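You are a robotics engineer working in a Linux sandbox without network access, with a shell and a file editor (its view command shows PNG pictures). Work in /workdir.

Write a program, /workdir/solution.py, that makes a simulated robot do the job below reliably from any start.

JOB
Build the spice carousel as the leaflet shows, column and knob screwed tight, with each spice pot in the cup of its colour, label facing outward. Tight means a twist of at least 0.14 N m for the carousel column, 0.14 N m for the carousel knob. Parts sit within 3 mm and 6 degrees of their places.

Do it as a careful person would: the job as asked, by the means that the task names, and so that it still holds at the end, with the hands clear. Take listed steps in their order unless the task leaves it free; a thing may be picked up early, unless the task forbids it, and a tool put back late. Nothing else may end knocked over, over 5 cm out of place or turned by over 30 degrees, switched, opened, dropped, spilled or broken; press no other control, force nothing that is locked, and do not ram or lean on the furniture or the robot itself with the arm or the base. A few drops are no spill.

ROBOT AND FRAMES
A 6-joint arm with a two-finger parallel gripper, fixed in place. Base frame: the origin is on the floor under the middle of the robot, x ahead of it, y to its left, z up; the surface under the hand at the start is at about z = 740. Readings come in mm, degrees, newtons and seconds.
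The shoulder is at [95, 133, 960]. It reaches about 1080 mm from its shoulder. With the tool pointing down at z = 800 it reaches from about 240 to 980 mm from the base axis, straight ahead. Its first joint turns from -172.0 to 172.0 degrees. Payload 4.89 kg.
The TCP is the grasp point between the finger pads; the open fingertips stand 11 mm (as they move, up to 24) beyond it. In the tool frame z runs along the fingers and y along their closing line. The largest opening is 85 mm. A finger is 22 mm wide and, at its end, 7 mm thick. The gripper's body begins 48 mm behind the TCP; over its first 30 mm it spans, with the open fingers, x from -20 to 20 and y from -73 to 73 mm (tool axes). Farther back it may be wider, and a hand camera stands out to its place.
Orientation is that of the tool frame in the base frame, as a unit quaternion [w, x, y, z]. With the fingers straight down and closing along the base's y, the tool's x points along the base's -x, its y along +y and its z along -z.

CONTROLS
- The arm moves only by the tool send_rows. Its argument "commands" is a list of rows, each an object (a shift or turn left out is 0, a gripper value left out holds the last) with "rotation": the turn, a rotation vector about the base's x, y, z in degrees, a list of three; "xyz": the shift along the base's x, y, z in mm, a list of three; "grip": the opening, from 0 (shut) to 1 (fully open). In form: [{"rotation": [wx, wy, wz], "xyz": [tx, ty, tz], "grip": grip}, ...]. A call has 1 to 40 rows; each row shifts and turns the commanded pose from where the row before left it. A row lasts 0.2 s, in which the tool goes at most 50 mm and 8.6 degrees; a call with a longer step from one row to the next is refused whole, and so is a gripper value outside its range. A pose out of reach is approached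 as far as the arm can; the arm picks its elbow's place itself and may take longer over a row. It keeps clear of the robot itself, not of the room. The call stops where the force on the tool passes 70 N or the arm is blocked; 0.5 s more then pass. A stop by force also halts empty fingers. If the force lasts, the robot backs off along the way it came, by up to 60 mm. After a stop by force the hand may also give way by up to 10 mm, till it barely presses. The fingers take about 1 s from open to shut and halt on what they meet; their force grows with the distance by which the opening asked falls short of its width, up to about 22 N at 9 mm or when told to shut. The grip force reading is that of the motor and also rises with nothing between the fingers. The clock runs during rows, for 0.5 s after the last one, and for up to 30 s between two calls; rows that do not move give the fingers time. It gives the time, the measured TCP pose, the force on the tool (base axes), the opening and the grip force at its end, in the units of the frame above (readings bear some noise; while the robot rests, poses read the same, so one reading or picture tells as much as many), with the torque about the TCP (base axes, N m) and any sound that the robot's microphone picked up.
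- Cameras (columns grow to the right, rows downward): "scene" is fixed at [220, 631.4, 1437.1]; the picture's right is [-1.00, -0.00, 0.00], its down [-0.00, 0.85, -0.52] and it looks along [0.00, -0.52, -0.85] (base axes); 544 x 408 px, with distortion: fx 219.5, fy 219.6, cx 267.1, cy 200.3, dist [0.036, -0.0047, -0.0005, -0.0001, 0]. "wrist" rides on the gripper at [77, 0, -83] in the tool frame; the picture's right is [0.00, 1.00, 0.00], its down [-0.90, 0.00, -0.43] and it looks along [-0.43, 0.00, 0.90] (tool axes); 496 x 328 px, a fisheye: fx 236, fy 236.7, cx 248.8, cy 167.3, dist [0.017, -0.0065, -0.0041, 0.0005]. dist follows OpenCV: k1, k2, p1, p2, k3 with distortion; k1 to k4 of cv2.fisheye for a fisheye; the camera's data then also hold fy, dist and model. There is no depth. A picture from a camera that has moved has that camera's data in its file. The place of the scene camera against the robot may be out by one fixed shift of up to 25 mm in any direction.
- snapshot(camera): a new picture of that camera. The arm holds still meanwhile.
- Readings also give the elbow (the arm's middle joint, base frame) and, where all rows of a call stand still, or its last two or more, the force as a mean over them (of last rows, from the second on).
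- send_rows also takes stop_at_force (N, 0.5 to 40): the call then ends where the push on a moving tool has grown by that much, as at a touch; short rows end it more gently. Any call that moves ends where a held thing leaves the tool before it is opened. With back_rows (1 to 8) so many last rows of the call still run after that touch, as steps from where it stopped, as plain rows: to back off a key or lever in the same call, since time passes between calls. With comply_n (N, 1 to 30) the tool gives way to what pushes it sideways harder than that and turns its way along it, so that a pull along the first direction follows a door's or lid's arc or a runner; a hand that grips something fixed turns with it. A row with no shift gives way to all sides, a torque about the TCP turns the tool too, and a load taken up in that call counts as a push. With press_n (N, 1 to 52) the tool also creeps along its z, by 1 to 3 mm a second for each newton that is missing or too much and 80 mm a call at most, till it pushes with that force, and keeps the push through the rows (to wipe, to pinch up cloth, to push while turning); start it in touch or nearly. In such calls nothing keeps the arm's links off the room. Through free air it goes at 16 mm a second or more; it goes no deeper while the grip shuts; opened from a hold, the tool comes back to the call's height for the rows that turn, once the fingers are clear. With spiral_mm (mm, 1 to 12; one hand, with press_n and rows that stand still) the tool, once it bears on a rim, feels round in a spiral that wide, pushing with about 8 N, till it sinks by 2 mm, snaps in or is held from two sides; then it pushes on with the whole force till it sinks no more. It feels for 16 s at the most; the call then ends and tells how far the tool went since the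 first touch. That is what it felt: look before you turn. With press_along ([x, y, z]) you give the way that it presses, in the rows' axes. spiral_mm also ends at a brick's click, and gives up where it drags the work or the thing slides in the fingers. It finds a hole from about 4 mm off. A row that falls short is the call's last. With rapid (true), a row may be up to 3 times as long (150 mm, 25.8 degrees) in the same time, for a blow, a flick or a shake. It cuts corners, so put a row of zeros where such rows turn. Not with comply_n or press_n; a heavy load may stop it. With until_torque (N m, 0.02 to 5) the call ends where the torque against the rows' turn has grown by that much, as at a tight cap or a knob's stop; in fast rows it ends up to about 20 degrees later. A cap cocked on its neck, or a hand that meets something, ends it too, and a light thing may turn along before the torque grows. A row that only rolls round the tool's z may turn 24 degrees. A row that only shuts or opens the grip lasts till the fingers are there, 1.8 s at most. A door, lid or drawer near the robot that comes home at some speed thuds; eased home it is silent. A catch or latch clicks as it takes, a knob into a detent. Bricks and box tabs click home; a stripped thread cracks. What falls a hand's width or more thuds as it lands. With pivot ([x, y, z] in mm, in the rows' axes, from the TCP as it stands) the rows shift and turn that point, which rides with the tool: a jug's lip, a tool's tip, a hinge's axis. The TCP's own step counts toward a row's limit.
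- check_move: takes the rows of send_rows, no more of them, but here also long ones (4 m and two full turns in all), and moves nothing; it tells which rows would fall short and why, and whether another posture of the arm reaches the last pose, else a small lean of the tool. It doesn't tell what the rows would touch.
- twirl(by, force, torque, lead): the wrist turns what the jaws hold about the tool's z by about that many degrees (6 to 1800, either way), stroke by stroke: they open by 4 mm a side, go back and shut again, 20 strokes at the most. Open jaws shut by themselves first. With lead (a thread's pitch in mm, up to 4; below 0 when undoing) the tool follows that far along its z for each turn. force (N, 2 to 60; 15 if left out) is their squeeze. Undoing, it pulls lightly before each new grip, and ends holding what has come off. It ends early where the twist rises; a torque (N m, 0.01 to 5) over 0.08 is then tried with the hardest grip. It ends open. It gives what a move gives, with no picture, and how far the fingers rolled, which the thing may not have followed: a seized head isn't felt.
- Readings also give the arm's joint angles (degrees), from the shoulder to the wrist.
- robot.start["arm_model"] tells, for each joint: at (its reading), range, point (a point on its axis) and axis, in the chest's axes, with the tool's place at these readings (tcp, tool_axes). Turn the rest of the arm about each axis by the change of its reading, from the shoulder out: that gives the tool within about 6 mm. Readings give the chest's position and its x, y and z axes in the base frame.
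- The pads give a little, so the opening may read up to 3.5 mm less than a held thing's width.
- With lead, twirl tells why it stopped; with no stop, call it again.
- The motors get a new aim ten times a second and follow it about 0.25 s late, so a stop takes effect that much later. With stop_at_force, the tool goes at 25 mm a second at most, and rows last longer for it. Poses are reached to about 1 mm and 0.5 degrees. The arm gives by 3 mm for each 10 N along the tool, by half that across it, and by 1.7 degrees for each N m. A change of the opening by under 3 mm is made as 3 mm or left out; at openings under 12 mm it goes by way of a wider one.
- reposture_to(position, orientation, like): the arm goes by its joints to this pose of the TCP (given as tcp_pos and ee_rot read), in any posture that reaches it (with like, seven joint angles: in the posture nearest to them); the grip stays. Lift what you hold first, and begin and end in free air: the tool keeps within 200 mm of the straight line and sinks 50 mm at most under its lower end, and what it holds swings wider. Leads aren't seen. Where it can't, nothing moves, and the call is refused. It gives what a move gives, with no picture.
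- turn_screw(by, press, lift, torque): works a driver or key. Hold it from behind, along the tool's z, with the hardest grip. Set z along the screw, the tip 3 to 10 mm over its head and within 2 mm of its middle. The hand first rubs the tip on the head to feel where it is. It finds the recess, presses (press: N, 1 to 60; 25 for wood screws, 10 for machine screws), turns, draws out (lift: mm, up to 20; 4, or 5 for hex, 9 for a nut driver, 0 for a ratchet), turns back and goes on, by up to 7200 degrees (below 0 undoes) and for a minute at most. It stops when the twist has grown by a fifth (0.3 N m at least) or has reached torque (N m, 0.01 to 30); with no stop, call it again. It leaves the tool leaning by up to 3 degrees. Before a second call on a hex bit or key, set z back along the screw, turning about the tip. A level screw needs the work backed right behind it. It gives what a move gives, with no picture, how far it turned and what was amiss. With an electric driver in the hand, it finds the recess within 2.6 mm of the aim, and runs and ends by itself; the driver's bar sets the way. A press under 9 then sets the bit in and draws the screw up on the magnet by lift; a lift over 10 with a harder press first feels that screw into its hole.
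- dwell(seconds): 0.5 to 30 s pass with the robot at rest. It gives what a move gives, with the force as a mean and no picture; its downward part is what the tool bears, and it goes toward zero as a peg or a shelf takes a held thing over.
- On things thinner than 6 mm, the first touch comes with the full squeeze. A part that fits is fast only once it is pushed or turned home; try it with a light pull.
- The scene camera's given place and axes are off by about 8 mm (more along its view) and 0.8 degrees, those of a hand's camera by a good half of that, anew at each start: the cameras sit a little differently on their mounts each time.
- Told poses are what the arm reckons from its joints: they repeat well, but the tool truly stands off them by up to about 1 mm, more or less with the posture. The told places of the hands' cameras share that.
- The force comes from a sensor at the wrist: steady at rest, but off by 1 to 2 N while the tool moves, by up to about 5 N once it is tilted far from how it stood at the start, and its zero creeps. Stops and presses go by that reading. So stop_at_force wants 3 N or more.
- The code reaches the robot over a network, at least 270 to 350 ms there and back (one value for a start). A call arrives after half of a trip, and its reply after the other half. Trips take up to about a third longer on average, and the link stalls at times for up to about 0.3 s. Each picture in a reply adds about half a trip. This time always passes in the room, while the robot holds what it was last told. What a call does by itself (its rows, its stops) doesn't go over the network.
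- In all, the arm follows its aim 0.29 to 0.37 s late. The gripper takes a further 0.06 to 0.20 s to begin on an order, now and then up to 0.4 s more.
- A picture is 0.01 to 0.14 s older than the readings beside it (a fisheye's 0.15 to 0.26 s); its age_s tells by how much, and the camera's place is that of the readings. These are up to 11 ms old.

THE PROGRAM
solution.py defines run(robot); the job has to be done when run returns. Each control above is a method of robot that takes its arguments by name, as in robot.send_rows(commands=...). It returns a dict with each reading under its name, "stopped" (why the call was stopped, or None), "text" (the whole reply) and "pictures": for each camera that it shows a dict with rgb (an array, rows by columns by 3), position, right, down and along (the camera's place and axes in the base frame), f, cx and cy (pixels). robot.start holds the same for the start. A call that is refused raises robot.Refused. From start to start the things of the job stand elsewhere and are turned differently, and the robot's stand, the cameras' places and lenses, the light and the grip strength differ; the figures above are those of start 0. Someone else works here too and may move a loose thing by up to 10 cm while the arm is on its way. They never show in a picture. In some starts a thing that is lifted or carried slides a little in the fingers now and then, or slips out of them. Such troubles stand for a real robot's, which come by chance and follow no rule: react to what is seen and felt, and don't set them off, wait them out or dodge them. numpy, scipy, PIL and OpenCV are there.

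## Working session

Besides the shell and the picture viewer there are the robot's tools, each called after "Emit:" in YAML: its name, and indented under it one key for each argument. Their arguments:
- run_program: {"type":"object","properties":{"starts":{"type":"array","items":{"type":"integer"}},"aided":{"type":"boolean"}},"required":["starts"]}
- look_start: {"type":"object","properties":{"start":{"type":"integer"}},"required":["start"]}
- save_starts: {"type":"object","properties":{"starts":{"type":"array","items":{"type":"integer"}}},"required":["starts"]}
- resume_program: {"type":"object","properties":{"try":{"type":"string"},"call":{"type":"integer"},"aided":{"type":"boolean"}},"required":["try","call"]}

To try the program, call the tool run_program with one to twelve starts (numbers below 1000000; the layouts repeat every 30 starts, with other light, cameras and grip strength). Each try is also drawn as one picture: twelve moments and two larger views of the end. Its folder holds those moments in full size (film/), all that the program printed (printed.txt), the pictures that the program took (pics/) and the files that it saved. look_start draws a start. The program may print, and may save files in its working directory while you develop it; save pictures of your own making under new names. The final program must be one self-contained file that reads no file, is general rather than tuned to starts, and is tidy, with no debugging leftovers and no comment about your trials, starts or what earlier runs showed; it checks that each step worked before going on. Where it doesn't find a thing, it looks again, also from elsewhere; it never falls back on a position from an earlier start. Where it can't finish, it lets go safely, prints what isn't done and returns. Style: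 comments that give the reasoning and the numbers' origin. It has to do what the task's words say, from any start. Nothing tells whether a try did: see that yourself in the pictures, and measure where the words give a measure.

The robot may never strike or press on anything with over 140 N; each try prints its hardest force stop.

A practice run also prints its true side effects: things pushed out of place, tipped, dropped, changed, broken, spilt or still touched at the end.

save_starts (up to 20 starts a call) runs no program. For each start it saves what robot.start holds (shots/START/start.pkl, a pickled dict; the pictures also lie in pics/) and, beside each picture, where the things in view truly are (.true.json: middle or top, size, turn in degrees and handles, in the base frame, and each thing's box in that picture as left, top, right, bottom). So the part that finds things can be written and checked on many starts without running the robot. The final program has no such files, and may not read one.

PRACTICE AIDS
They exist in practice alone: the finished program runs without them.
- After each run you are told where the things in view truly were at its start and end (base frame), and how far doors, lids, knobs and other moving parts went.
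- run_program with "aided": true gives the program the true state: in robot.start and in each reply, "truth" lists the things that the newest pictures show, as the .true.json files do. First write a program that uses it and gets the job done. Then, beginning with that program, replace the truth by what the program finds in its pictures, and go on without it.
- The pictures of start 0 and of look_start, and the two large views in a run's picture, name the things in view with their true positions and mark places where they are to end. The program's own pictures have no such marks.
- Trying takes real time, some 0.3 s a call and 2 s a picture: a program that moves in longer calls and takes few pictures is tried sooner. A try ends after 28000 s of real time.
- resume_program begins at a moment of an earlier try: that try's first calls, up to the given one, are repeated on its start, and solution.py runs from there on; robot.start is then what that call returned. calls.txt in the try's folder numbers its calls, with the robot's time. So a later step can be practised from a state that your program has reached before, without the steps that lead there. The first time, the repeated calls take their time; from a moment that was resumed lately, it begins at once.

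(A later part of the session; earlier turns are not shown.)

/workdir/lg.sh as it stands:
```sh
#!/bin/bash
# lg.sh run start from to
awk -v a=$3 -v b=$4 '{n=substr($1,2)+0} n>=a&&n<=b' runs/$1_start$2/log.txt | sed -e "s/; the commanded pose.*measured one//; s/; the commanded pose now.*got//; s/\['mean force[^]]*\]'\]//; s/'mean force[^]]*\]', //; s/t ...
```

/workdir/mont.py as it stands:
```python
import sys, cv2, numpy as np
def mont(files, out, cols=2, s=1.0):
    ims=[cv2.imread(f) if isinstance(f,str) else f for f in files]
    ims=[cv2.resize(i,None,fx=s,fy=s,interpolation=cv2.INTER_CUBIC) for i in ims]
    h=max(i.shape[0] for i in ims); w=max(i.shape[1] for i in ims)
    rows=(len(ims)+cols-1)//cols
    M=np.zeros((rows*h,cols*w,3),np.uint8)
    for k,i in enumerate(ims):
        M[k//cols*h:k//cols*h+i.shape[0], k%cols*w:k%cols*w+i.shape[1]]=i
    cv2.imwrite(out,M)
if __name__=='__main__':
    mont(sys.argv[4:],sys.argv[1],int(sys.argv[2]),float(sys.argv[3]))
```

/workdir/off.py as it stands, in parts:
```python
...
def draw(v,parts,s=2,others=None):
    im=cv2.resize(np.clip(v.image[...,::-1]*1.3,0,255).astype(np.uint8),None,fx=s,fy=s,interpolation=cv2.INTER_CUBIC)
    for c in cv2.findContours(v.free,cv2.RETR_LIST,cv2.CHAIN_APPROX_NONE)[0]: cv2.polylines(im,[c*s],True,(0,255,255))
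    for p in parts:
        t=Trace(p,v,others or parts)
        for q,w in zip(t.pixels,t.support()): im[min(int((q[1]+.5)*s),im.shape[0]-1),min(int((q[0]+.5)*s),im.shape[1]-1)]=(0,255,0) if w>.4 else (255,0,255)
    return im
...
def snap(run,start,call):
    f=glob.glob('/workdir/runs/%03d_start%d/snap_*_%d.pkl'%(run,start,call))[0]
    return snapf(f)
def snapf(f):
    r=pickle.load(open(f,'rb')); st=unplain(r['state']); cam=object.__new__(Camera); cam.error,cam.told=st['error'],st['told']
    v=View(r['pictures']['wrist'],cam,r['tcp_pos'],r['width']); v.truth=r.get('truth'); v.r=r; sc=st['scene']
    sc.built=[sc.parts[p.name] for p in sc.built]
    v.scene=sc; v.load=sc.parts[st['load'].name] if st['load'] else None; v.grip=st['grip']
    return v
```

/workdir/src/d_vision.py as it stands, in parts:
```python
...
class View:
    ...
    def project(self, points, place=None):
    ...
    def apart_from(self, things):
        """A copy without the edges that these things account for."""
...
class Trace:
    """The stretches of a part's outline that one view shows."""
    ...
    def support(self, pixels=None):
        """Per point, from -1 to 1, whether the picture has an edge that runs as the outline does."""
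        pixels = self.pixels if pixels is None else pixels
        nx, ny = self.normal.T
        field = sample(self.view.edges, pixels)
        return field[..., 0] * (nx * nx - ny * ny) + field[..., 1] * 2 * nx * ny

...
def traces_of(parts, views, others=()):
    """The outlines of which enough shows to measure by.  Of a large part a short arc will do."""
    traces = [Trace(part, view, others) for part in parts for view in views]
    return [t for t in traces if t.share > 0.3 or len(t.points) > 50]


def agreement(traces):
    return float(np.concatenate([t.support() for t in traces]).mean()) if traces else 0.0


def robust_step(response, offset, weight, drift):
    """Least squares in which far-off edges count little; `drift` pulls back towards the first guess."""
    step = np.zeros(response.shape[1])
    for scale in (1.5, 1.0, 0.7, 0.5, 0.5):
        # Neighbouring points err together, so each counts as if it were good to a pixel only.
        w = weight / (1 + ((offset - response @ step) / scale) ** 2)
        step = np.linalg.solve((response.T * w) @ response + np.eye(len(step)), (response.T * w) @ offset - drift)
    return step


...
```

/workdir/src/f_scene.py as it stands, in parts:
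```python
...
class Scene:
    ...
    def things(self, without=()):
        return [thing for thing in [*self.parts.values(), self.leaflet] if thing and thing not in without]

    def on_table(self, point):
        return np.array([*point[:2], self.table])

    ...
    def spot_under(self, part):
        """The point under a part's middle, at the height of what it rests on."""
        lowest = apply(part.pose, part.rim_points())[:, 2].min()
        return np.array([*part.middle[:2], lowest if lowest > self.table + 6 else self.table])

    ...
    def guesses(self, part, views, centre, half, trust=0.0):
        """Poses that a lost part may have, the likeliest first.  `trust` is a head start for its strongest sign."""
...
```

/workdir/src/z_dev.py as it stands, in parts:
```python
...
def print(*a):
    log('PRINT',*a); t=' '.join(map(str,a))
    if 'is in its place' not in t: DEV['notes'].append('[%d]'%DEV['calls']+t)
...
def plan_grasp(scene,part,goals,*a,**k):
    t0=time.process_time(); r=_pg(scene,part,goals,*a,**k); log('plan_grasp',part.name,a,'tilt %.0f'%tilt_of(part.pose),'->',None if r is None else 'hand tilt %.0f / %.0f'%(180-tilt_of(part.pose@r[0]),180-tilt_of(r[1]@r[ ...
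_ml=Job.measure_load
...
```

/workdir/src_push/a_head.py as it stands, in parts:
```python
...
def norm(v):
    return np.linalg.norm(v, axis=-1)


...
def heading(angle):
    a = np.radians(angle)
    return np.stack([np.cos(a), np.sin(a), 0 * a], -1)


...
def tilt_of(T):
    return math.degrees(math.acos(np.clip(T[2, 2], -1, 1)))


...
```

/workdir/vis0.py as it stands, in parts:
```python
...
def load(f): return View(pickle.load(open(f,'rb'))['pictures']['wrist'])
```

```bash
cd /workdir; ./lg.sh 031 97 0 75 | head -120
```

```text
[1 1036] rows 2 [420.4, 370.8, 952.9] F [-0.3, -1, 0.2] Tz -0.02 w 85.2 
[2 1038] rows 7 [420, 370.9, 1043.3] F [-0.2, -1, 0.3] Tz -0.04 w 85.2 
[3 1040] rows 4 [420.6, 371.2, 953.2] F [0.1, -0.7, 1.3] Tz 0.01 w 85.2 
[4 1040] track_carousel -> True true [421, 372, 778] yaw -93 tilt 0 | est-true [-0.1, -1.1, -0.1] dyaw -0.3 tilt 0.1
[5 1043] rows 7 [510.7, 139.6, 1030.4] F [0.2, -0.6, 0.6] Tz -0.04 w 85.2 
[7 1046] rows 9 [609, 39.9, 1029.8] F [0.1, -0.2, -0.1] Tz -0.01 w 85.2 
[8 1046] settle second bearing at [599.58, 45.61, 739.93] agree 0.06 true [598, 47, 757] yaw -3 tilt 90 | est-true [0.8, -0.4, 0.6] dyaw 2.8 tilt 90
[8 1046] settle second bearing at [395.58, 21.61, 739.93] agree 0.08 true [598, 47, 757] yaw -3 tilt 90 | est-true [-207.5, -31.9, 0.6] dyaw 43.2 tilt 90
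[8 1046] settle second bearing at [539.58, -110.39, 739.93] agree 0.41 true [598, 47, 757] yaw -3 tilt 90 | est-true [-69.9, -168.9, 1.7] dyaw 46.3 tilt 101.5
[8 1046] settle second bearing at [350.29, 51.24, 739.93] agree 0.42 true [598, 47, 757] yaw -3 tilt 90 | est-true [-232.3, 12, 0.2] dyaw -41.4 tilt 103
[8 1046] settle second bearing at [378.91, 22.71, 739.93] agree 0.43 true [598, 47, 757] yaw -3 tilt 90 | est-true [-210.3, -9.8, 0.1] dyaw -42.2 tilt 103.2
[8 1046] settle second bearing at [512.95, 161.05, 743.93] agree 0.1 true [598, 47, 757] yaw -3 tilt 90 | est-true [-79.4, 91.3, 4.6] dyaw 173 tilt 90
[8 1046] settle second bearing at [496.84, 199.94, 743.93] agree 0.29 true [421, 372, 758] yaw -104 tilt 0 | est-true [67.3, -155.3, -0.2] dyaw 95.8 tilt 36
[8 1046] settle second bearing at [457.95, 216.05, 743.93] agree 0.3 true [421, 372, 758] yaw -104 tilt 0 | est-true [66, -154.4, 3.6] dyaw -65.4 tilt 90
[8 1046] settle second bearing at [419.06, 199.94, 743.93] agree 0.21 true [421, 372, 758] yaw -104 tilt 0 | est-true [-6.7, -180.2, -9.6] dyaw -166 tilt 0
[8 1046] settle second bearing at [402.95, 161.05, 743.93] agree 0.16 true [421, 372, 758] yaw -104 tilt 0 | est-true [-20.4, -185.6, 3.6] dyaw 4.3 tilt 90
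[8 1046] settle second bearing at [419.06, 122.16, 743.93] agree 0.14 true [598, 47, 757] yaw -3 tilt 90 | est-true [-169.9, 56.8, 4.6] dyaw -117.1 tilt 90
[8 1046] settle second bearing at [457.95, 106.05, 743.93] agree 0.12 true [598, 47, 757] yaw -3 tilt 90 | est-true [-138.8, 62.4, 4.6] dyaw 113.3 tilt 90
[8 1046] settle second bearing at [496.84, 122.16, 743.93] agree 0.1 true [598, 47, 757] yaw -3 tilt 90 | est-true [-79.3, 91.3, 4.6] dyaw 172.9 tilt 90
[8 1046] settle second bearing at [512.95, 161.05, 759.93] agree 0.09 true [598, 47, 757] yaw -3 tilt 90 | est-true [-79.5, 83.3, 10.6] dyaw -122 tilt 19.6
[8 1046] settle second bearing at [496.84, 199.94, 759.93] agree 0.28 true [421, 372, 758] yaw -104 tilt 0 | est-true [67.1, -158.1, 6.4] dyaw -166 tilt 0
[8 1046] settle second bearing at [457.95, 216.05, 759.93] agree 0.36 true [421, 372, 758] yaw -104 tilt 0 | est-true [66.5, -160.3, 6.4] dyaw -166 tilt 0
[8 1046] settle second bearing at [419.06, 199.94, 759.93] agree 0.22 true [421, 372, 758] yaw -104 tilt 0 | est-true [-16.9, -191.1, 6.4] dyaw -166 tilt 0
[8 1046] settle second bearing at [402.95, 161.05, 759.93] agree 0.24 true [421, 372, 758] yaw -104 tilt 0 | est-true [-15.8, -190.2, 6.4] dyaw -166 tilt 0
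[8 1046] settle second bearing at [419.06, 122.16, 759.93] agree 0.21 true [598, 47, 757] yaw -3 tilt 90 | est-true [-166.6, 54.4, 7.4] dyaw 93 tilt 0
[8 1046] settle second bearing at [457.95, 106.05, 759.93] agree 0.19 true [598, 47, 757] yaw -3 tilt 90 | est-true [-166.8, 54.7, 7.4] dyaw 93 tilt 0
[8 1046] settle second bearing at [496.84, 122.16, 759.93] agree 0.33 true [598, 47, 757] yaw -3 tilt 90 | est-true [-80.1, 82.9, 6.6] dyaw 93.1 tilt 1.2
[8 1046] settle second bearing at [663.65, 74.93, 813.43] agree 0.07 true [598, 47, 757] yaw -3 tilt 90 | est-true [49.7, 28.7, 74.1] dyaw 92.9 tilt 90
[8 1046] settle second bearing at [666.24, 258.46, 813.43] agree 0.21 true [598, 47, 757] yaw -3 tilt 90 | est-true [59.8, 197.4, 74.1] dyaw 152.9 tilt 90
[8 1046] settle second bearing at [420.88, 315.91, 766.93] agree -0.6 true [421, 372, 758] yaw -104 tilt 0 | est-true [-0.1, -56.1, 13.4] dyaw -166 tilt 0
[8 1046] settle second bearing at [420.88, 315.91, 782.93] agree -0.6 true [421, 372, 758] yaw -104 tilt 0 | est-true [-0.1, -56.1, 29.4] dyaw -166 tilt 0
[8 1046] settle second bearing at [559.58, 89.61, 739.93] agree -0.03 true [598, 47, 757] yaw -3 tilt 90 | est-true [-50.1, 64.9, 0.6] dyaw -106.8 tilt 90
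[9 1064] rows 12 [365.8, 89.3, 883.6] F [-0.6, -0.6, 0.9] Tz 0.05 w 85.2 
[11 1069] rows 14 [382.6, 141.6, 883.6] F [-0.2, -1.7, -0.7] Tz 0.03 w 85.2 
[13 1073] rows 16 [413.8, 9, 883.4] F [0, -0.6, -0.1] Tz -0.07 w 85.2 
[14 1073] settle second bearing at [387.74, 21.15, 739.93] agree 0.18 true [598, 47, 757] yaw -3 tilt 90 | est-true [-208.9, -7, 0.6] dyaw -42.4 tilt 90
[14 1073] settle second bearing at [347.74, 25.15, 739.93] agree 0.16 true [598, 47, 757] yaw -3 tilt 90 | est-true [-221.6, 5.6, 0.6] dyaw -41.1 tilt 90
[14 1073] settle second bearing at [368.97, 20.42, 739.93] agree 0.11 true [598, 47, 757] yaw -3 tilt 90 | est-true [-222.1, -24.5, -12.6] dyaw 93 tilt 0
[14 1073] settle second bearing at [363.5, 36.11, 739.93] agree 0.18 true [598, 47, 757] yaw -3 tilt 90 | est-true [-209.1, -6.8, 0.6] dyaw -42.4 tilt 90
[14 1073] settle second bearing at [387.74, 37.15, 739.93] agree 0.18 true [598, 47, 757] yaw -3 tilt 90 | est-true [-208.6, -7.3, 0.6] dyaw -42.4 tilt 90
[15 1090] rows 29 [349.3, 121.3, 883.8] F [0.1, -0.8, 1.1] Tz 0.04 w 85.2 
[17 1095] rows 15 [371.7, 169.5, 883.9] F [-0.2, -2.1, -0.6] Tz 0.04 w 85.2 
[18 1096] rows 2 [371.7, 169.5, 883.8] F [-0.4, -2.4, -0.8] Tz 0.04 w 85.2 
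[20 1101] rows 16 [392.9, 32.1, 883.4] F [-0.1, -0.3, -0.5] Tz -0.06 w 85.2 
[21 1101] settle second bearing at [369.66, 38.97, 739.93] agree 0.26 true [598, 47, 757] yaw -3 tilt 90 | est-true [-221.8, 6.1, 0.6] dyaw -42.3 tilt 90
[21 1101] settle second bearing at [329.66, 46.97, 739.93] agree 0.25 true [598, 47, 757] yaw -3 tilt 90 | est-true [-238.9, 23.5, 0.6] dyaw -42 tilt 90
[21 1101] settle second bearing at [355.4, 46.24, 739.93] agree 0.17 true [598, 47, 757] yaw -3 tilt 90 | est-true [-229.2, 13.7, 0.6] dyaw 138.1 tilt 90
[21 1101] settle second bearing at [319.68, 79.9, 739.93] agree 0.28 true [598, 47, 757] yaw -3 tilt 90 | est-true [-275.2, 46.2, -2.2] dyaw 136.4 tilt 87.2
[21 1101] settle second bearing at [365.66, 58.97, 739.93] agree 0.26 true [598, 47, 757] yaw -3 tilt 90 | est-true [-228.1, 12.4, 0.6] dyaw -41.6 tilt 90
[22 1117] rows 28 [501.1, -94.8, 883.8] F [-1.1, -0.5, 1.3] Tz 0.06 w 85.2 
[24 1121] rows 14 [501.1, -149.7, 883.1] F [0.1, -0.9, -0.5] Tz 0.03 w 85.2 
[26 1126] rows 15 [549.9, -128.4, 883.3] F [0.8, -1.9, -0.2] Tz -0.07 w 85.2 
[27 1126] settle second bearing at [496.06, -113.95, 739.93] agree 0.32 true [598, 47, 757] yaw -3 tilt 90 | est-true [-77.4, -138.6, 0.6] dyaw -41.8 tilt 90
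[27 1126] settle second bearing at [548.06, -125.95, 739.93] agree 0.28 true [598, 47, 757] yaw -3 tilt 90 | est-true [-55.6, -160.2, 0.6] dyaw -42.1 tilt 90
[27 1126] settle second bearing at [487.78, -89.08, 739.93] agree 0.3 true [598, 47, 757] yaw -3 tilt 90 | est-true [-92.8, -123.1, 0.6] dyaw -42 tilt 90
[27 1126] settle second bearing at [487.33, -141.51, 739.93] agree 0.1 true [598, 47, 757] yaw -3 tilt 90 | est-true [-130.7, -169.7, 0.6] dyaw -21.5 tilt 90
[27 1126] settle second bearing at [528.06, -121.95, 739.93] agree 0.32 true [598, 47, 757] yaw -3 tilt 90 | est-true [-69, -146.9, 0.6] dyaw -41.4 tilt 90
[27 1126] spot second bearing -> False true [598, 47, 757] yaw -3 tilt 90 | est-true [-38.4, 42.6, -12.6] dyaw 101.6 tilt 0 
[28 1139] rows 15 [649.6, 66, 1055.3] F [-0.4, -1.1, 0.1] Tz -0.04 w 85.2 
[30 1142] rows 7 [480.9, 237.7, 1055.3] F [0.4, -0.6, 1] Tz -0.02 w 85.2 
[32 1145] rows 7 [299.3, 423.1, 1055.5] F [0.1, -1.2, 0.4] Tz -0.03 w 85.2 
[34 1148] rows 7 [131.5, 595.8, 1055.4] F [0.3, -1.4, 0.1] Tz -0.01 w 85.2 
[36 1150] rows 6 [261.8, 721.1, 1055.2] F [-0.3, -0.3, 0.4] Tz -0.02 w 85.2 
[38 1153] rows 7 [428.7, 549.8, 1055.5] F [-0.3, -0.4, 0.1] Tz -0.02 w 85.2 
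[40 1156] rows 7 [610, 363.8, 1055.8] F [-0.1, -0.1, 0.1] Tz -0.01 w 85.2 
[42 1159] rows 7 [777.3, 191.3, 1055.7] F [-0.4, -0.9, 0.8] Tz -0.01 w 85.2 
[43 1159] settle second bearing at [600.88, 42.91, 739.93] agree 0.08 true [598, 47, 757] yaw -3 tilt 90 | est-true [0.7, -0.6, 0.6] dyaw -6 tilt 90
[43 1159] settle second bearing at [332.88, 82.91, 739.93] agree -0.06 true [598, 47, 757] yaw -3 tilt 90 | est-true [-273.5, 45.1, 0.6] dyaw -17.4 tilt 90
[43 1159] settle second bearing at [-151.12, 654.91, 739.93] agree 0.36 true [421, 372, 758] yaw -104 tilt 0 | est-true [-552.3, 291.5, -1.9] dyaw -45.3 tilt 49.9
[43 1159] settle second bearing at [212.88, 210.91, 739.93] agree 0.17 true [421, 372, 758] yaw -104 tilt 0 | est-true [-205, -182.4, -3.8] dyaw 138.4 tilt 40.2
[43 1159] settle second bearing at [156.88, 1030.91, 739.93] agree 0.34 true [421, 372, 758] yaw -104 tilt 0 | est-true [-260.2, 687, 1] dyaw -34.8 tilt 33.8
[43 1159] settle second bearing at [180.88, 998.91, 739.93] agree 0.44 true [421, 372, 758] yaw -104 tilt 0 | est-true [-225.3, 605.9, -4.2] dyaw -35.1 tilt 38.6
[43 1159] settle second bearing at [217.13, 184.41, 739.93] agree 0.16 true [421, 372, 758] yaw -104 tilt 0 | est-true [-208, -180.8, -8.4] dyaw 159 tilt 18.5
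[43 1159] settle second bearing at [775.93, 741.58, 739.93] agree 0.1 true [421, 372, 758] yaw -104 tilt 0 | est-true [345.4, 358.6, -0.4] dyaw -126 tilt 90
[43 1159] settle second bearing at [512.95, 161.05, 743.93] agree 0.05 true [598, 47, 757] yaw -3 tilt 90 | est-true [-73.5, 85.6, 4.6] dyaw -126 tilt 90
[43 1159] settle second bearing at [496.84, 199.94, 743.93] agree 0.04 true [421, 372, 758] yaw -104 tilt 0 | est-true [69.5, -158.7, 3.6] dyaw 4.3 tilt 90
[43 1159] settle second bearing at [457.95, 216.05, 743.93] agree 0.08 true [421, 372, 758] yaw -104 tilt 0 | est-true [10.1, -166.6, 3.6] dyaw 53.7 tilt 90
[43 1159] settle second bearing at [419.06, 199.94, 743.93] agree 0.08 true [421, 372, 758] yaw -104 tilt 0 | est-true [9.7, -163.1, 3.6] dyaw 64.4 tilt 90
[43 1159] settle second bearing at [402.95, 161.05, 743.93] agree -0.02 true [421, 372, 758] yaw -104 tilt 0 | est-true [-35.9, -193.2, 3.6] dyaw -135.6 tilt 90
[43 1159] settle second bearing at [419.06, 122.16, 743.93] agree 0.03 true [598, 47, 757] yaw -3 tilt 90 | est-true [-153.4, 81.6, 4.6] dyaw 132.9 tilt 90
[43 1159] settle second bearing at [457.95, 106.05, 743.93] agree 0.07 true [598, 47, 757] yaw -3 tilt 90 | est-true [-159.4, 50, 4.6] dyaw -147 tilt 90
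[43 1159] settle second bearing at [496.84, 122.16, 743.93] agree 0.07 true [598, 47, 757] yaw -3 tilt 90 | est-true [-80, 89.9, 4.6] dyaw 33.2 tilt 90
[43 1159] settle second bearing at [512.95, 161.05, 759.93] agree 0.18 true [598, 47, 757] yaw -3 tilt 90 | est-true [-79.9, 85.2, 1.3] dyaw 93 tilt 0.8
[43 1159] settle second bearing at [496.84, 199.94, 759.93] agree 0.21 true [421, 372, 758] yaw -104 tilt 0 | est-true [70.6, -159.7, 6.4] dyaw -166 tilt 0
[43 1159] settle second bearing at [457.95, 216.05, 759.93] agree 0.1 true [421, 372, 758] yaw -104 tilt 0 | est-true [45.6, -138.8, 19.6] dyaw 134 tilt 90
[43 1159] settle second bearing at [419.06, 199.94, 759.93] agree 0.13 true [421, 372, 758] yaw -104 tilt 0 | est-true [-13.2, -190.2, 6.4] dyaw -166 tilt 0
[43 1159] settle second bearing at [402.95, 161.05, 759.93] agree 0.13 true [421, 372, 758] yaw -104 tilt 0 | est-true [-13.1, -190.2, 6.4] dyaw -166 tilt 0
[43 1159] settle second bearing at [419.06, 122.16, 759.93] agree 0.13 true [598, 47, 757] yaw -3 tilt 90 | est-true [-169.7, 56.8, 7.4] dyaw 93 tilt 0
[43 1159] settle second bearing at [457.95, 106.05, 759.93] agree 0.04 true [598, 47, 757] yaw -3 tilt 90 | est-true [-149, 77.9, 20.6] dyaw 133.1 tilt 90
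[43 1159] settle second bearing at [496.84, 122.16, 759.93] agree 0.2 true [598, 47, 757] yaw -3 tilt 90 | est-true [-79.9, 85.8, 1.1] dyaw 92.9 tilt 2.3
[43 1159] settle second bearing at [64.82, 542.56, 813.43] agree 0.02 true [421, 372, 758] yaw -104 tilt 0 | est-true [-340.3, 156.8, 73.1] dyaw 134.3 tilt 90
[43 1159] settle second bearing at [663.65, 74.93, 813.43] agree 0.08 true [598, 47, 757] yaw -3 tilt 90 | est-true [50.6, 34.6, 74.1] dyaw 72.9 tilt 90
[43 1159] settle second bearing at [666.24, 258.46, 813.43] agree 0.02 true [598, 47, 757] yaw -3 tilt 90 | est-true [54.3, 203.4, 74.1] dyaw -47.1 tilt 90
[43 1159] settle second bearing at [285.2, 590.32, 813.43] agree 0 true [421, 372, 758] yaw -104 tilt 0 | est-true [-151.2, 211.8, 73.1] dyaw 33.8 tilt 90
[43 1159] settle second bearing at [475.88, 370.91, 766.93] agree -0.08 true [421, 372, 758] yaw -104 tilt 0 | est-true [28.1, -25.4, 26.6] dyaw 63.3 tilt 90
[43 1159] settle second bearing at [459.77, 409.8, 766.93] agree -0.07 true [421, 372, 758] yaw -104 tilt 0 | est-true [38.4, 32.4, 26.6] dyaw -96.1 tilt 90
[43 1159] settle second bearing at [420.88, 425.91, 766.93] agree -0.11 true [421, 372, 758] yaw -104 tilt 0 | est-true [-19.2, 78.8, 26.6] dyaw 4 tilt 90
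[43 1159] settle second bearing at [381.99, 409.8, 766.93] agree 0.03 true [421, 372, 758] yaw -104 tilt 0 | est-true [-44.6, 34.7, 26.6] dyaw -56.5 tilt 90
[43 1159] settle second bearing at [365.88, 370.91, 766.93] agree -0.6 true [421, 372, 758] yaw -104 tilt 0 | est-true [-55.1, -1.1, 13.4] dyaw -166 tilt 0
[43 1159] settle second bearing at [381.99, 332.02, 766.93] agree 0 true [421, 372, 758] yaw -104 tilt 0 | est-true [-38.3, -64.9, 26.6] dyaw -155.9 tilt 90
[43 1159] settle second bearing at [420.88, 315.91, 766.93] agree -0.15 true [421, 372, 758] yaw -104 tilt 0 | est-true [20.7, -50.8, 26.6] dyaw -36.9 tilt 90
[43 1159] settle second bearing at [459.77, 332.02, 766.93] agree 0.04 true [421, 372, 758] yaw -104 tilt 0 | est-true [33.1, -58.1, 26.6] dyaw 173.7 tilt 90
[43 1159] settle second bearing at [475.88, 370.91, 782.93] agree -0.05 true [421, 372, 758] yaw -104 tilt 0 | est-true [55.3, 10.3, 42.6] dyaw 124 tilt 90
[43 1159] settle second bearing at [459.77, 409.8, 782.93] agree 0.05 true [421, 372, 758] yaw -104 tilt 0 | est-true [53.8, 14.5, 42.6] dyaw 143.8 tilt 90
[43 1159] settle second bearing at [420.88, 425.91, 782.93] agree -0.11 true [421, 372, 758] yaw -104 tilt 0 | est-true [0.4, 43.6, 42.6] dyaw 133.8 tilt 90
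[43 1159] settle second bearing at [381.99, 409.8, 782.93] agree 0.02 true [421, 372, 758] yaw -104 tilt 0 | est-true [-52.3, 38, 42.6] dyaw -56.2 tilt 90
[43 1159] settle second bearing at [365.88, 370.91, 782.93] agree -0.1 true [421, 372, 758] yaw -104 tilt 0 | est-true [-35.2, 14.6, 42.6] dyaw -156.4 tilt 90
[43 1159] settle second bearing at [381.99, 332.02, 782.93] agree 0 true [421, 372, 758] yaw -104 tilt 0 | est-true [-16, -49.3, 42.6] dyaw 134.4 tilt 90
[43 1159] settle second bearing at [420.88, 315.91, 782.93] agree -0.05 true [421, 372, 758] yaw -104 tilt 0 | est-true [22.1, -71.3, 42.6] dyaw -146.4 tilt 90
[43 1159] settle second bearing at [459.77, 332.02, 782.93] agree 0.03 true [421, 372, 758] yaw -104 tilt 0 | est-true [16.4, -56.7, 42.6] dyaw -145.9 tilt 90
[43 1159] settle second bearing at [420.88, 370.91, 739.93] agree -0.3 true [421, 372, 758] yaw -104 tilt 0 | est-true [-0.1, -1.1, -13.6] dyaw -166 tilt 0
[44 1194] rows 20 [239, 828.2, 882.4] F [-0.7, -1, 1.8] Tz 0.07 w 85.2 
[45 1196] rows 2 [239.5, 828, 882.5] F [-1, -1.3, 1.7] Tz 0.09 w 85.2 
[47 1200] rows 15 [178.2, 927.8, 883.2] F [-0.5, -1.6, -0.6] Tz 0.04 w 85.2 
[49 1205] rows 15 [238.5, 904, 883.2] F [0.4, -1.3, -0.6] Tz -0.05 w 85.2 
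[50 1205] settle second bearing at [171.74, 1025.95, 739.93] agree 0.2 true [421, 372, 758] yaw -104 tilt 0 | est-true [-252.7, 663, 1.8] dyaw -114.2 tilt 77.5
[50 1205] settle second bearing at [203.74, 1001.95, 739.93] agree 0.26 true [421, 372, 758] yaw -104 tilt 0 | est-true [-194.7, 652.6, -10] dyaw -5.8 tilt 42.1
[50 1205] settle second bearing at [163.78, 998.98, 739.93] agree 0.26 true [421, 372, 758] yaw -104 tilt 0 | est-true [-236.3, 609.5, -9] dyaw -5.6 tilt 43.9
[50 1205] settle second bearing at [218.9, 979.48, 739.93] agree 0.25 true [421, 372, 758] yaw -104 tilt 0 | est-true [-222.3, 617.6, -7.5] dyaw -35.5 tilt 48.1
[50 1205] settle second bearing at [195.74, 977.95, 739.93] agree 0.25 true [421, 372, 758] yaw -104 tilt 0 | est-true [-245.9, 624.4, -0.4] dyaw -29.8 tilt 101.4
```

```bash
cd /workdir; sed -i 's/grep -v " snap "/grep -v " snap " | grep -v "${NOSET:- settle }"/' lg.sh; ./lg.sh 031 97 50 770 | grep -v "\] rows" | cut -c1-190 | head -60
```

```text
[64 1258] spot second bearing -> False true [598, 47, 757] yaw -3 tilt 90 | est-true [-38.4, 42.6, -12.6] dyaw 101.6 tilt 0 
[99 1390] spot second bearing -> False true [598, 47, 757] yaw -3 tilt 90 | est-true [-38.4, 42.6, -12.6] dyaw 101.6 tilt 0 
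[99 1390] PRINT resume the second bearing is not to be found
[99 1390] turn_label second bearing -> False true [598, 47, 757] yaw -3 tilt 90 | est-true [-38.4, 42.6, -12.6] dyaw 101.6 tilt 0 
[99 1390] plan_grasp second bearing () tilt 0 -> hand tilt 0 / 0
[101 1404] measure second bearing -> False true [598, 47, 757] yaw -3 tilt 90 | est-true [-38.4, 42.6, -12.6] dyaw 101.6 tilt 0 
[101 1404] PRINT At the second bearing: the second bearing is not where it was.
[105 1411] track_carousel -> True true [421, 372, 778] yaw -93 tilt 0 | est-true [-0.1, -0.9, -0.1] dyaw -0.3 tilt 0.1
[128 1494] spot second bearing -> False true [598, 47, 757] yaw -3 tilt 90 | est-true [-38.4, 42.6, -12.6] dyaw 101.6 tilt 0 
[165 1623] spot second bearing -> False true [598, 47, 757] yaw -3 tilt 90 | est-true [-38.4, 42.6, -12.6] dyaw 101.6 tilt 0 
[202 1752] spot second bearing -> False true [598, 47, 757] yaw -3 tilt 90 | est-true [-38.4, 42.6, -12.6] dyaw 101.6 tilt 0 
[202 1752] PRINT At the second bearing: the second bearing is not to be found.
[206 1767] track_carousel -> True true [421, 372, 778] yaw -93 tilt 0 | est-true [-0.3, -0.8, -0.1] dyaw -0.3 tilt 0.1
[231 1850] spot second bearing -> False true [598, 47, 757] yaw -3 tilt 90 | est-true [-38.4, 42.6, -12.6] dyaw 101.6 tilt 0 
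[267 1973] spot second bearing -> False true [598, 47, 757] yaw -3 tilt 90 | est-true [-38.4, 42.6, -12.6] dyaw 101.6 tilt 0 
[305 2100] spot second bearing -> False true [598, 47, 757] yaw -3 tilt 90 | est-true [-38.4, 42.6, -12.6] dyaw 101.6 tilt 0 
[305 2100] PRINT At the second bearing: the second bearing is not to be found.
[309 2118] track_carousel -> True true [421, 372, 778] yaw -93 tilt 0 | est-true [-0.1, -1.1, -0.1] dyaw -0.2 tilt 0.1
[333 2207] spot second bearing -> False true [598, 47, 757] yaw -3 tilt 90 | est-true [-38.4, 42.6, -12.6] dyaw 101.6 tilt 0 
[355 2286] spot second bearing -> True true [421, 372, 758] yaw -104 tilt 0 | est-true [-408.8, -3.4, 0.2] dyaw 98.9 tilt 101.1 
[355 2286] measure white wheel -> True true [458, 161, 755] yaw -25 tilt 0 | est-true [0.2, -0.2, -0.1] dyaw -0.1 tilt 0 
[355 2286] measure teal pot -> True true [65, 543, 777] yaw -61 tilt 0 | est-true [-0.4, -0.5, -0.3] dyaw -1.5 tilt 0 
[355 2286] measure pink pot -> True true [664, 75, 777] yaw -33 tilt 0 | est-true [-0.1, -0.4, -0.3] dyaw 2.3 tilt 0 
[355 2286] measure orange pot -> True true [666, 259, 777] yaw 52 tilt 0 | est-true [0.5, -0.8, -0.3] dyaw 0.1 tilt 0 
[355 2286] measure purple pot -> True true [285, 590, 777] yaw 65 tilt 0 | est-true [0.3, -0.1, -0.3] dyaw 0.7 tilt 0 
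[355 2286] measure knob -> True true [383, 511, 758] yaw -130 tilt 0 | est-true [0.4, -0.2, -0.1] dyaw -140 tilt 0 
[355 2286] recover -> 
[355 2286] turn_label second bearing -> False true [421, 372, 758] yaw -104 tilt 0 | est-true [-408.8, -3.4, 0.2] dyaw 98.9 tilt 101.1 
[355 2286] plan_grasp second bearing (None,) tilt 101 -> None
[355 2286] plan_grasp second bearing (None,) tilt 101 -> hand tilt 6 / 6
[357 2299] measure second bearing -> False true [421, 372, 758] yaw -104 tilt 0 | est-true [-408.8, -3.4, 0.2] dyaw 98.9 tilt 101.1 
[357 2299] PRINT At the second bearing: the second bearing is not where it was.
[361 2307] track_carousel -> True true [421, 372, 778] yaw -93 tilt 0 | est-true [-0, -1, -0.1] dyaw -0.2 tilt 0.2
[371 2331] spot second bearing -> True true [421, 372, 758] yaw -104 tilt 0 | est-true [-419.4, -33.9, -0.4] dyaw -0 tilt 90 
[371 2331] measure white wheel -> True true [458, 161, 755] yaw -25 tilt 0 | est-true [0.5, -0.7, -0.1] dyaw -0.2 tilt 0 
[371 2331] measure purple pot -> True true [285, 590, 777] yaw 65 tilt 0 | est-true [0.7, 0.3, -0.3] dyaw -2.1 tilt 0 
[371 2331] measure knob -> True true [383, 511, 758] yaw -130 tilt 0 | est-true [0.2, -0.2, -0.1] dyaw -140 tilt 0 
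[371 2331] recover -> 
[371 2331] turn_label second bearing -> False true [421, 372, 758] yaw -104 tilt 0 | est-true [-419.4, -33.9, -0.4] dyaw -0 tilt 90 
[371 2331] plan_grasp second bearing (None,) tilt 90 -> None
[371 2331] plan_grasp second bearing (None,) tilt 90 -> hand tilt 10 / 10
[373 2347] measure second bearing -> False true [421, 372, 758] yaw -104 tilt 0 | est-true [-419.4, -33.9, -0.4] dyaw -0 tilt 90 
[373 2347] PRINT At the second bearing: the second bearing is not where it was.
[378 2356] track_carousel -> True true [421, 372, 778] yaw -93 tilt 0 | est-true [-0, -0.8, -0.1] dyaw -0.3 tilt 0.1
[403 2434] spot second bearing -> False true [421, 372, 758] yaw -104 tilt 0 | est-true [-419.4, -33.9, -0.4] dyaw -0 tilt 90 
[441 2562] spot second bearing -> False true [421, 372, 758] yaw -104 tilt 0 | est-true [-419.4, -33.9, -0.4] dyaw -0 tilt 90 
[479 2696] spot second bearing -> False true [421, 372, 758] yaw -104 tilt 0 | est-true [-419.4, -33.9, -0.4] dyaw -0 tilt 90 
[479 2696] PRINT At the second bearing: the second bearing is not to be found.
[483 2714] track_carousel -> True true [421, 372, 778] yaw -93 tilt 0 | est-true [0, -1, -0.1] dyaw -0.3 tilt 0.1
[500 2765] spot second bearing -> False true [421, 372, 758] yaw -104 tilt 0 | est-true [-419.4, -33.9, -0.4] dyaw -0 tilt 90 
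[536 2890] spot second bearing -> False true [421, 372, 758] yaw -104 tilt 0 | est-true [-419.4, -33.9, -0.4] dyaw -0 tilt 90 
[568 3004] spot second bearing -> True true [598, 47, 757] yaw -3 tilt 90 | est-true [-253.6, -59.2, -8.6] dyaw 61.7 tilt 57.9 
[568 3004] measure white wheel -> True true [458, 161, 755] yaw -25 tilt 0 | est-true [-0.1, -0.2, -0.1] dyaw -0 tilt 0 
[568 3004] measure teal pot -> True true [65, 543, 777] yaw -61 tilt 0 | est-true [-0.4, -0.4, -0.3] dyaw -3.5 tilt 0 
[568 3004] measure pink pot -> True true [664, 75, 777] yaw -33 tilt 0 | est-true [-0.3, -0.2, -0.3] dyaw 0.8 tilt 0 
[568 3004] measure orange pot -> True true [666, 259, 777] yaw 52 tilt 0 | est-true [0.2, -0.7, -0.3] dyaw 1.1 tilt 0 
[568 3004] measure purple pot -> True true [285, 590, 777] yaw 65 tilt 0 | est-true [0.3, 0.6, -0.3] dyaw 0.5 tilt 0 
[568 3004] measure knob -> True true [383, 511, 758] yaw -130 tilt 0 | est-true [0.1, 0, -0.1] dyaw -140 tilt 0 
[568 3004] recover -> 
[568 3004] turn_label second bearing -> False true [598, 47, 757] yaw -3 tilt 90 | est-true [-253.6, -59.2, -8.6] dyaw 61.7 tilt 57.9 
```

```bash
cd /workdir; cat > t.py <<'E'
from off import *
ims=[]
for c in (6,8,101,29,43):
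    v=snap(31,97,c)
    t=[t for t in v.truth if 'bearing' in t['name'] and t['tilt']>45]
    p=np.array([598.,47,757]); q=v.project(p); print(c,q,norm(v.eye-p),t[:1])
    im=np.clip(v.image[...,::-1]*1.2,0,255).astype(np.uint8)
    im=cv2.getRectSubPix(im,(90,90),(float(q[0]),float(q[1]))); ims.append(cv2.resize(im,None,fx=3,fy=3,interpolation=cv2.INTER_CUBIC))
cv2.imwrite('o.png',np.hstack(ims))
E
python3 t.py
```

```text
6 [170.66114165  77.74183344] 374.77142298744053 [{'name': 'thrust bearing', 'centre': [598.0, 47.0, 757.0], 'size': [36.0, 34.0, 9.0], 'yaw': -3.0, 'tilt': 90, 'foot_top_z': [735.0, 780.0]}]
8 [252.83869713 105.28228021] 360.93055686469387 [{'name': 'thrust bearing', 'centre': [598.0, 47.0, 757.0], 'size': [36.0, 34.0, 9.0], 'yaw': -3.0, 'tilt': 90, 'foot_top_z': [735.0, 780.0]}]
101 [207.70103086 199.7913478 ] 219.17548665984364 [{'name': 'thrust bearing', 'centre': [598.0, 47.0, 757.0], 'size': [36.0, 34.0, 9.0], 'yaw': -3.0, 'tilt': 90, 'foot_top_z': [735.0, 780.0]}]
29 [261.17878821  77.00491509] 381.7095257281491 [{'name': 'thrust bearing', 'centre': [598.0, 47.0, 757.0], 'size': [36.0, 34.0, 9.0], 'yaw': -3.0, 'tilt': 90, 'foot_top_z': [735.0, 780.0]}]
43 [261.57794548 -29.75780132] 412.1422167625361 [{'name': 'thrust bearing', 'centre': [598.0, 47.0, 757.0], 'size': [36.0, 34.0, 9.0], 'yaw': -3.0, 'tilt': 90, 'foot_top_z': [735.0, 780.0]}]
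```

View /workdir/o.png

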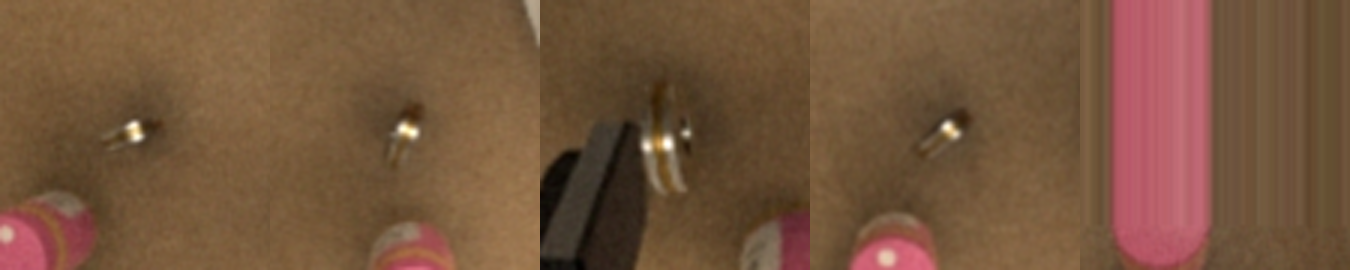

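```bash
cd /workdir; cat bench.py; cat bench_make.py; ls runs/031_start97/ | grep snap | awk -F'[_.]' '$3>=345&&$3<=372 || $3>=560&&$3<=570 {printf "%s ",$3}'
```

```text
from off import *
C=pickle.load(open('bench.pkl','rb'))
ids=[int(x) for x in sys.argv[1:]] if len(sys.argv)>1 and '/' not in sys.argv[1] else list(range(len(C)))[int(sys.argv[1][0])::2]
def desc(g,t): return 'e%3.0f dz%3.0f t%3.0f a%.2f'%(norm((g.middle-t['centre'])[:2]),g.middle[2]-t['centre'][2],tilt_of(g.pose),g.agreement)
for i in ids:
    c=C[i]
    if i in (37,52): continue
    V=[snapf(f) for f in c['wide']]; sc=V[-1].scene; p=sc.parts[c['name']]; t=c['truth']; t0=time.time()
    G=sc.guesses(p,V,sc.spot_under(p),230,.3)
    k=[n for n,g in enumerate(G) if norm((g.middle-t['centre'])[:2])<45]; bad=[g for n,g in enumerate(G) if n not in k]
    out='%2d %s z%3.0f t%3d | %s | false %.2f'%(i,p.name.ljust(14),t['centre'][2]-740,t['tilt'],'#%d '%k[0]+desc(G[k[0]],t) if k else 'MISSED',bad[0].agreement if bad else 0)
    if c['close']:
        K=[snapf(f) for f in c['close']]; aim=np.mean([v.tool[:3,3] for v in K[::2]],0)
        there=norm((aim-t['centre'])[:2])<60 and k
        f=sc.guesses(p,K,sc.spot_under(G[k[0]]) if there else sc.on_table(aim),50)[0]; out+=(' | ' if there else ' | elsewhere ')+desc(f,t)+' '+str(sc.confirmed(f,K,f.agreement))
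    print(out,'%.0fs'%(time.time()-t0),flush=True)
from off import *
import re
cases=[]
for d in sorted(glob.glob('runs/02[2346-9]_start*')+glob.glob('runs/03*_start*')):
    try: L=open(d+'/log.txt').read().split('\n')
    except FileNotFoundError: continue
    snaps=[]; fresh=False; i=0; last=None
    while i<len(L):
        l=L[i]
        if ' PRINT At the' in l and 'not to be found' not in l: fresh=True; last=l; n=0
        m=re.match(r'\[(\d+) \d+\]   snap (\d+)',l)
        if m: snaps.append('%s/snap_%03d_%s.pkl'%(d,int(m[2]),m[1]))
        m=re.match(r'\[(\d+) \d+\]   settle (\w+ ?\w*) at',l)
        if m and fresh:
            fresh=False; name=m[2]; wide=snaps[-2:]; k=i
            while k<len(L) and '  settle' in L[k]: k+=1
            close=[]
            while k<len(L) and '  settle' not in L[k] and ' spot ' not in L[k]:
                mm=re.match(r'\[(\d+) \d+\]   snap (\d+)',L[k])
                if mm: close.append('%s/snap_%03d_%s.pkl'%(d,int(mm[2]),mm[1]))
                k+=1
            cases.append(dict(name=name,wide=wide,close=close[:3],why=last[last.index(':')+2:][:50]))
        i+=1
out=[]; seen=set()
for c in cases:
    V=[snapf(f) for f in c['wide']]; sc=V[-1].scene; p=sc.parts[c['name']]
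    T=[t for v in V for t in v.truth if kind_of(t['name'])==p.kind and (p.kind not in('pot','wheel') or NAMES.get(t['name'].split()[0],t['name'].split()[0])==p.name.split()[0])]
    if p.kind=='bearing':
        o=sc.parts['second bearing' if p.name[0]=='f' else 'first bearing']; T=[t for t in T if norm(o.middle-t['centre'])>12]
    if not T: print('no truth',c); continue
    key=(c['wide'][0].split('/')[1],p.name,tuple(T[0]['centre']))
    if key in seen: continue
    seen.add(key); c['truth']=T[0]; out.append(c)
    print(len(out)-1,c['wide'][0][5:-4],p.name,'z%.0f'%(T[0]['centre'][2]-740),'tilt',T[0]['tilt'],'d%.0f'%norm((p.middle-T[0]['centre'])[:2]),len(c['close']),c['why'][:30])
pickle.dump(out,open('bench.pkl','wb'))
345 347 349 351 353 355 357 361 363 365 367 369 371 561 563 566 568 570 
```

```bash
cd /workdir; cp -r src src_031; python3 - <<'E'
import re
p='src/d_vision.py'; s=open(p).read()
s=s.replace('''def robust_step(''','''def chance_agreement(traces, distance):
    """The best that the outlines agree when slid aside by that much, as they would along a table's edge."""
    slides = distance * heading(np.arange(0, 360, 3))[:, None]
    supports = [t.support(t.view.project(t.points + slides)) for t in traces]
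    return float(np.concatenate(supports, 1).mean(1).max()) if traces else 0.0


def robust_step(''')
open(p,'w').write(s)
E
cat > t.py <<'E'
from off import *
def rep(tag,g,V,sc,p):
    W=[v.apart_from(sc.things([p])) for v in V]; tr=traces_of([g],W,sc.things([p]))
    print(tag,np.round(g.middle),'tilt %.0f'%tilt_of(g.pose),'a %.2f raw %.2f slid %.2f n %d'%(g.agreement,agreement(tr),chance_agreement(tr,2*g.extent),sum(len(t.points) for t in tr)))
V=[snap(31,97,c) for c in (6,8)]; sc=V[-1].scene; p=sc.parts['second bearing']
for g in sc.guesses(p,V,sc.spot_under(p),230)[:12]: rep('wide',g,V,sc,p)
for cs,spot in (((351,353,355),(12,368,740)),((367,369,371),(2,338,740)),((563,566,568),(344,-12,740)),((23,25,27),(528,-122,740))):
    V=[snap(31,97,c) for c in cs]; sc=V[-1].scene; p=sc.parts['second bearing']
    rep('close',sc.guesses(p,V,np.array(spot,float),50)[0],V,sc,p)
C=pickle.load(open('bench.pkl','rb'))
for i,c in enumerate(C):
    if not c['close'] or i%3: continue
    K=[snapf(f) for f in c['close']]; sc=K[-1].scene; p=sc.parts[c['name']]; t=c['truth']
    aim=np.mean([v.tool[:3,3] for v in K[::2]],0)
    if norm((aim-t['centre'])[:2])<60 and t['centre'][2]<790: rep('%d %s'%(i,p.name),sc.guesses(p,K,sc.on_table(t['centre']),50)[0],K,sc,p)
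E
timeout 550 python3 t.py
```

```text
wide [388.  37. 757.] tilt 103 a 0.43 raw 0.67 slid 0.67 n 69
wide [366.  59. 757.] tilt 103 a 0.42 raw 0.65 slid 0.67 n 69
wide [ 528. -122.  759.] tilt 102 a 0.41 raw 0.65 slid 0.68 n 67
wide [487. 212. 764.] tilt 0 a 0.36 raw 0.39 slid 0.06 n 91
wide [518. 130. 764.] tilt 1 a 0.33 raw 0.45 slid 0.08 n 66
wide [405. 182. 764.] tilt 0 a 0.24 raw 0.27 slid 0.04 n 92
wide [431. 101. 764.] tilt 0 a 0.21 raw 0.24 slid 0.06 n 99
wide [658. 244. 831.] tilt 90 a 0.21 raw 0.36 slid 0.08 n 69
wide [648.  76. 831.] tilt 90 a 0.07 raw 0.19 slid 0.08 n 129
wide [599.  47. 758.] tilt 90 a 0.06 raw 0.18 slid 0.04 n 126
wide [548. 112. 758.] tilt 90 a -0.03 raw 0.08 slid 0.06 n 126
wide [421. 316. 771.] tilt 0 a -0.60 raw 0.00 slid 0.00 n 0
close [ 17. 368. 757.] tilt 101 a 0.39 raw 0.58 slid 0.10 n 136
close [ -2. 324. 758.] tilt 90 a 0.35 raw 0.46 slid 0.46 n 156
close [344. -12. 748.] tilt 58 a 0.37 raw 0.55 slid 0.49 n 177
close [521. -92. 758.] tilt 90 a 0.32 raw 0.39 slid 0.34 n 339
0 blue pot [695. -61. 762.] tilt 90 a 0.73 raw 0.78 slid 0.04 n 610
3 orange pot [572. 297. 762.] tilt 90 a 0.65 raw 0.70 slid 0.02 n 541
6 knob [363. 587. 758.] tilt 0 a 0.70 raw 0.72 slid 0.07 n 408
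9 first bearing [312. 795. 745.] tilt 0 a 0.71 raw 0.73 slid 0.05 n 319
12 knob [401. 325. 758.] tilt 0 a 0.64 raw 0.65 slid 0.05 n 406
15 column [566. 396. 753.] tilt 90 a 0.37 raw 0.44 slid 0.04 n 459
18 green pot [372. 736. 777.] tilt 0 a 0.74 raw 0.75 slid 0.04 n 348
21 column [725. 515. 753.] tilt 90 a 0.45 raw 0.51 slid 0.07 n 479
24 red pot [232. 725. 762.] tilt 90 a 0.51 raw 0.57 slid 0.04 n 529
27 white wheel [600. 226. 755.] tilt 0 a 0.85 raw 0.86 slid 0.07 n 2587
30 green pot [331. 781. 777.] tilt 0 a 0.72 raw 0.73 slid 0.06 n 358
33 second bearing [740. 217. 744.] tilt 0 a 0.81 raw 0.82 slid 0.05 n 313
36 green pot [203. 622. 763.] tilt 90 a 0.50 raw 0.56 slid 0.01 n 532
39 green pot [393. 589. 777.] tilt 0 a 0.64 raw 0.65 slid 0.04 n 354
42 blue pot [652. 362. 777.] tilt 0 a 0.63 raw 0.64 slid 0.06 n 355
45 green pot [102. 666. 762.] tilt 90 a 0.69 raw 0.75 slid 0.07 n 547
48 black wheel [175. 374. 754.] tilt 0 a 0.88 raw 0.88 slid 0.04 n 2429
57 blue pot [652.  78. 762.] tilt 90 a 0.66 raw 0.71 slid 0.04 n 630
63 first bearing [487. 573. 745.] tilt 0 a 0.65 raw 0.67 slid 0.08 n 209
66 orange pot [685. 199. 761.] tilt 90 a 0.66 raw 0.72 slid 0.06 n 564
69 teal pot [288. 499. 761.] tilt 90 a 0.53 raw 0.59 slid 0.03 n 569
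```

```bash
cd /workdir; cat > t.py <<'E'
from off import *
V=[snap(31,97,c) for c in (351,353,355)]; sc=V[-1].scene; p=sc.parts['second bearing']
g=sc.guesses(p,V,np.array((12,368,740),float),50)[0]
print([(round(t.share,2),len(t.points),round(agreement([t]),2)) for t in [Trace(g,v,sc.things([p])) for v in V]])
cv2.imwrite('o.png',np.hstack([draw(v,[g],1) for v in V]))
E
python3 t.py
```

```text
[(np.float64(1.0), 136, 0.58), (np.float64(0.0), 0, nan), (np.float64(0.0), 0, nan)]/workdir/src/d_vision.py:190: RuntimeWarning: Mean of empty slice.
  return float(np.concatenate([t.support() for t in traces]).mean()) if traces else 0.0
numpy/_core/_methods.py:144: RuntimeWarning: invalid value encountered in scalar divide
  ret = ret.dtype.type(ret / rcount)
```

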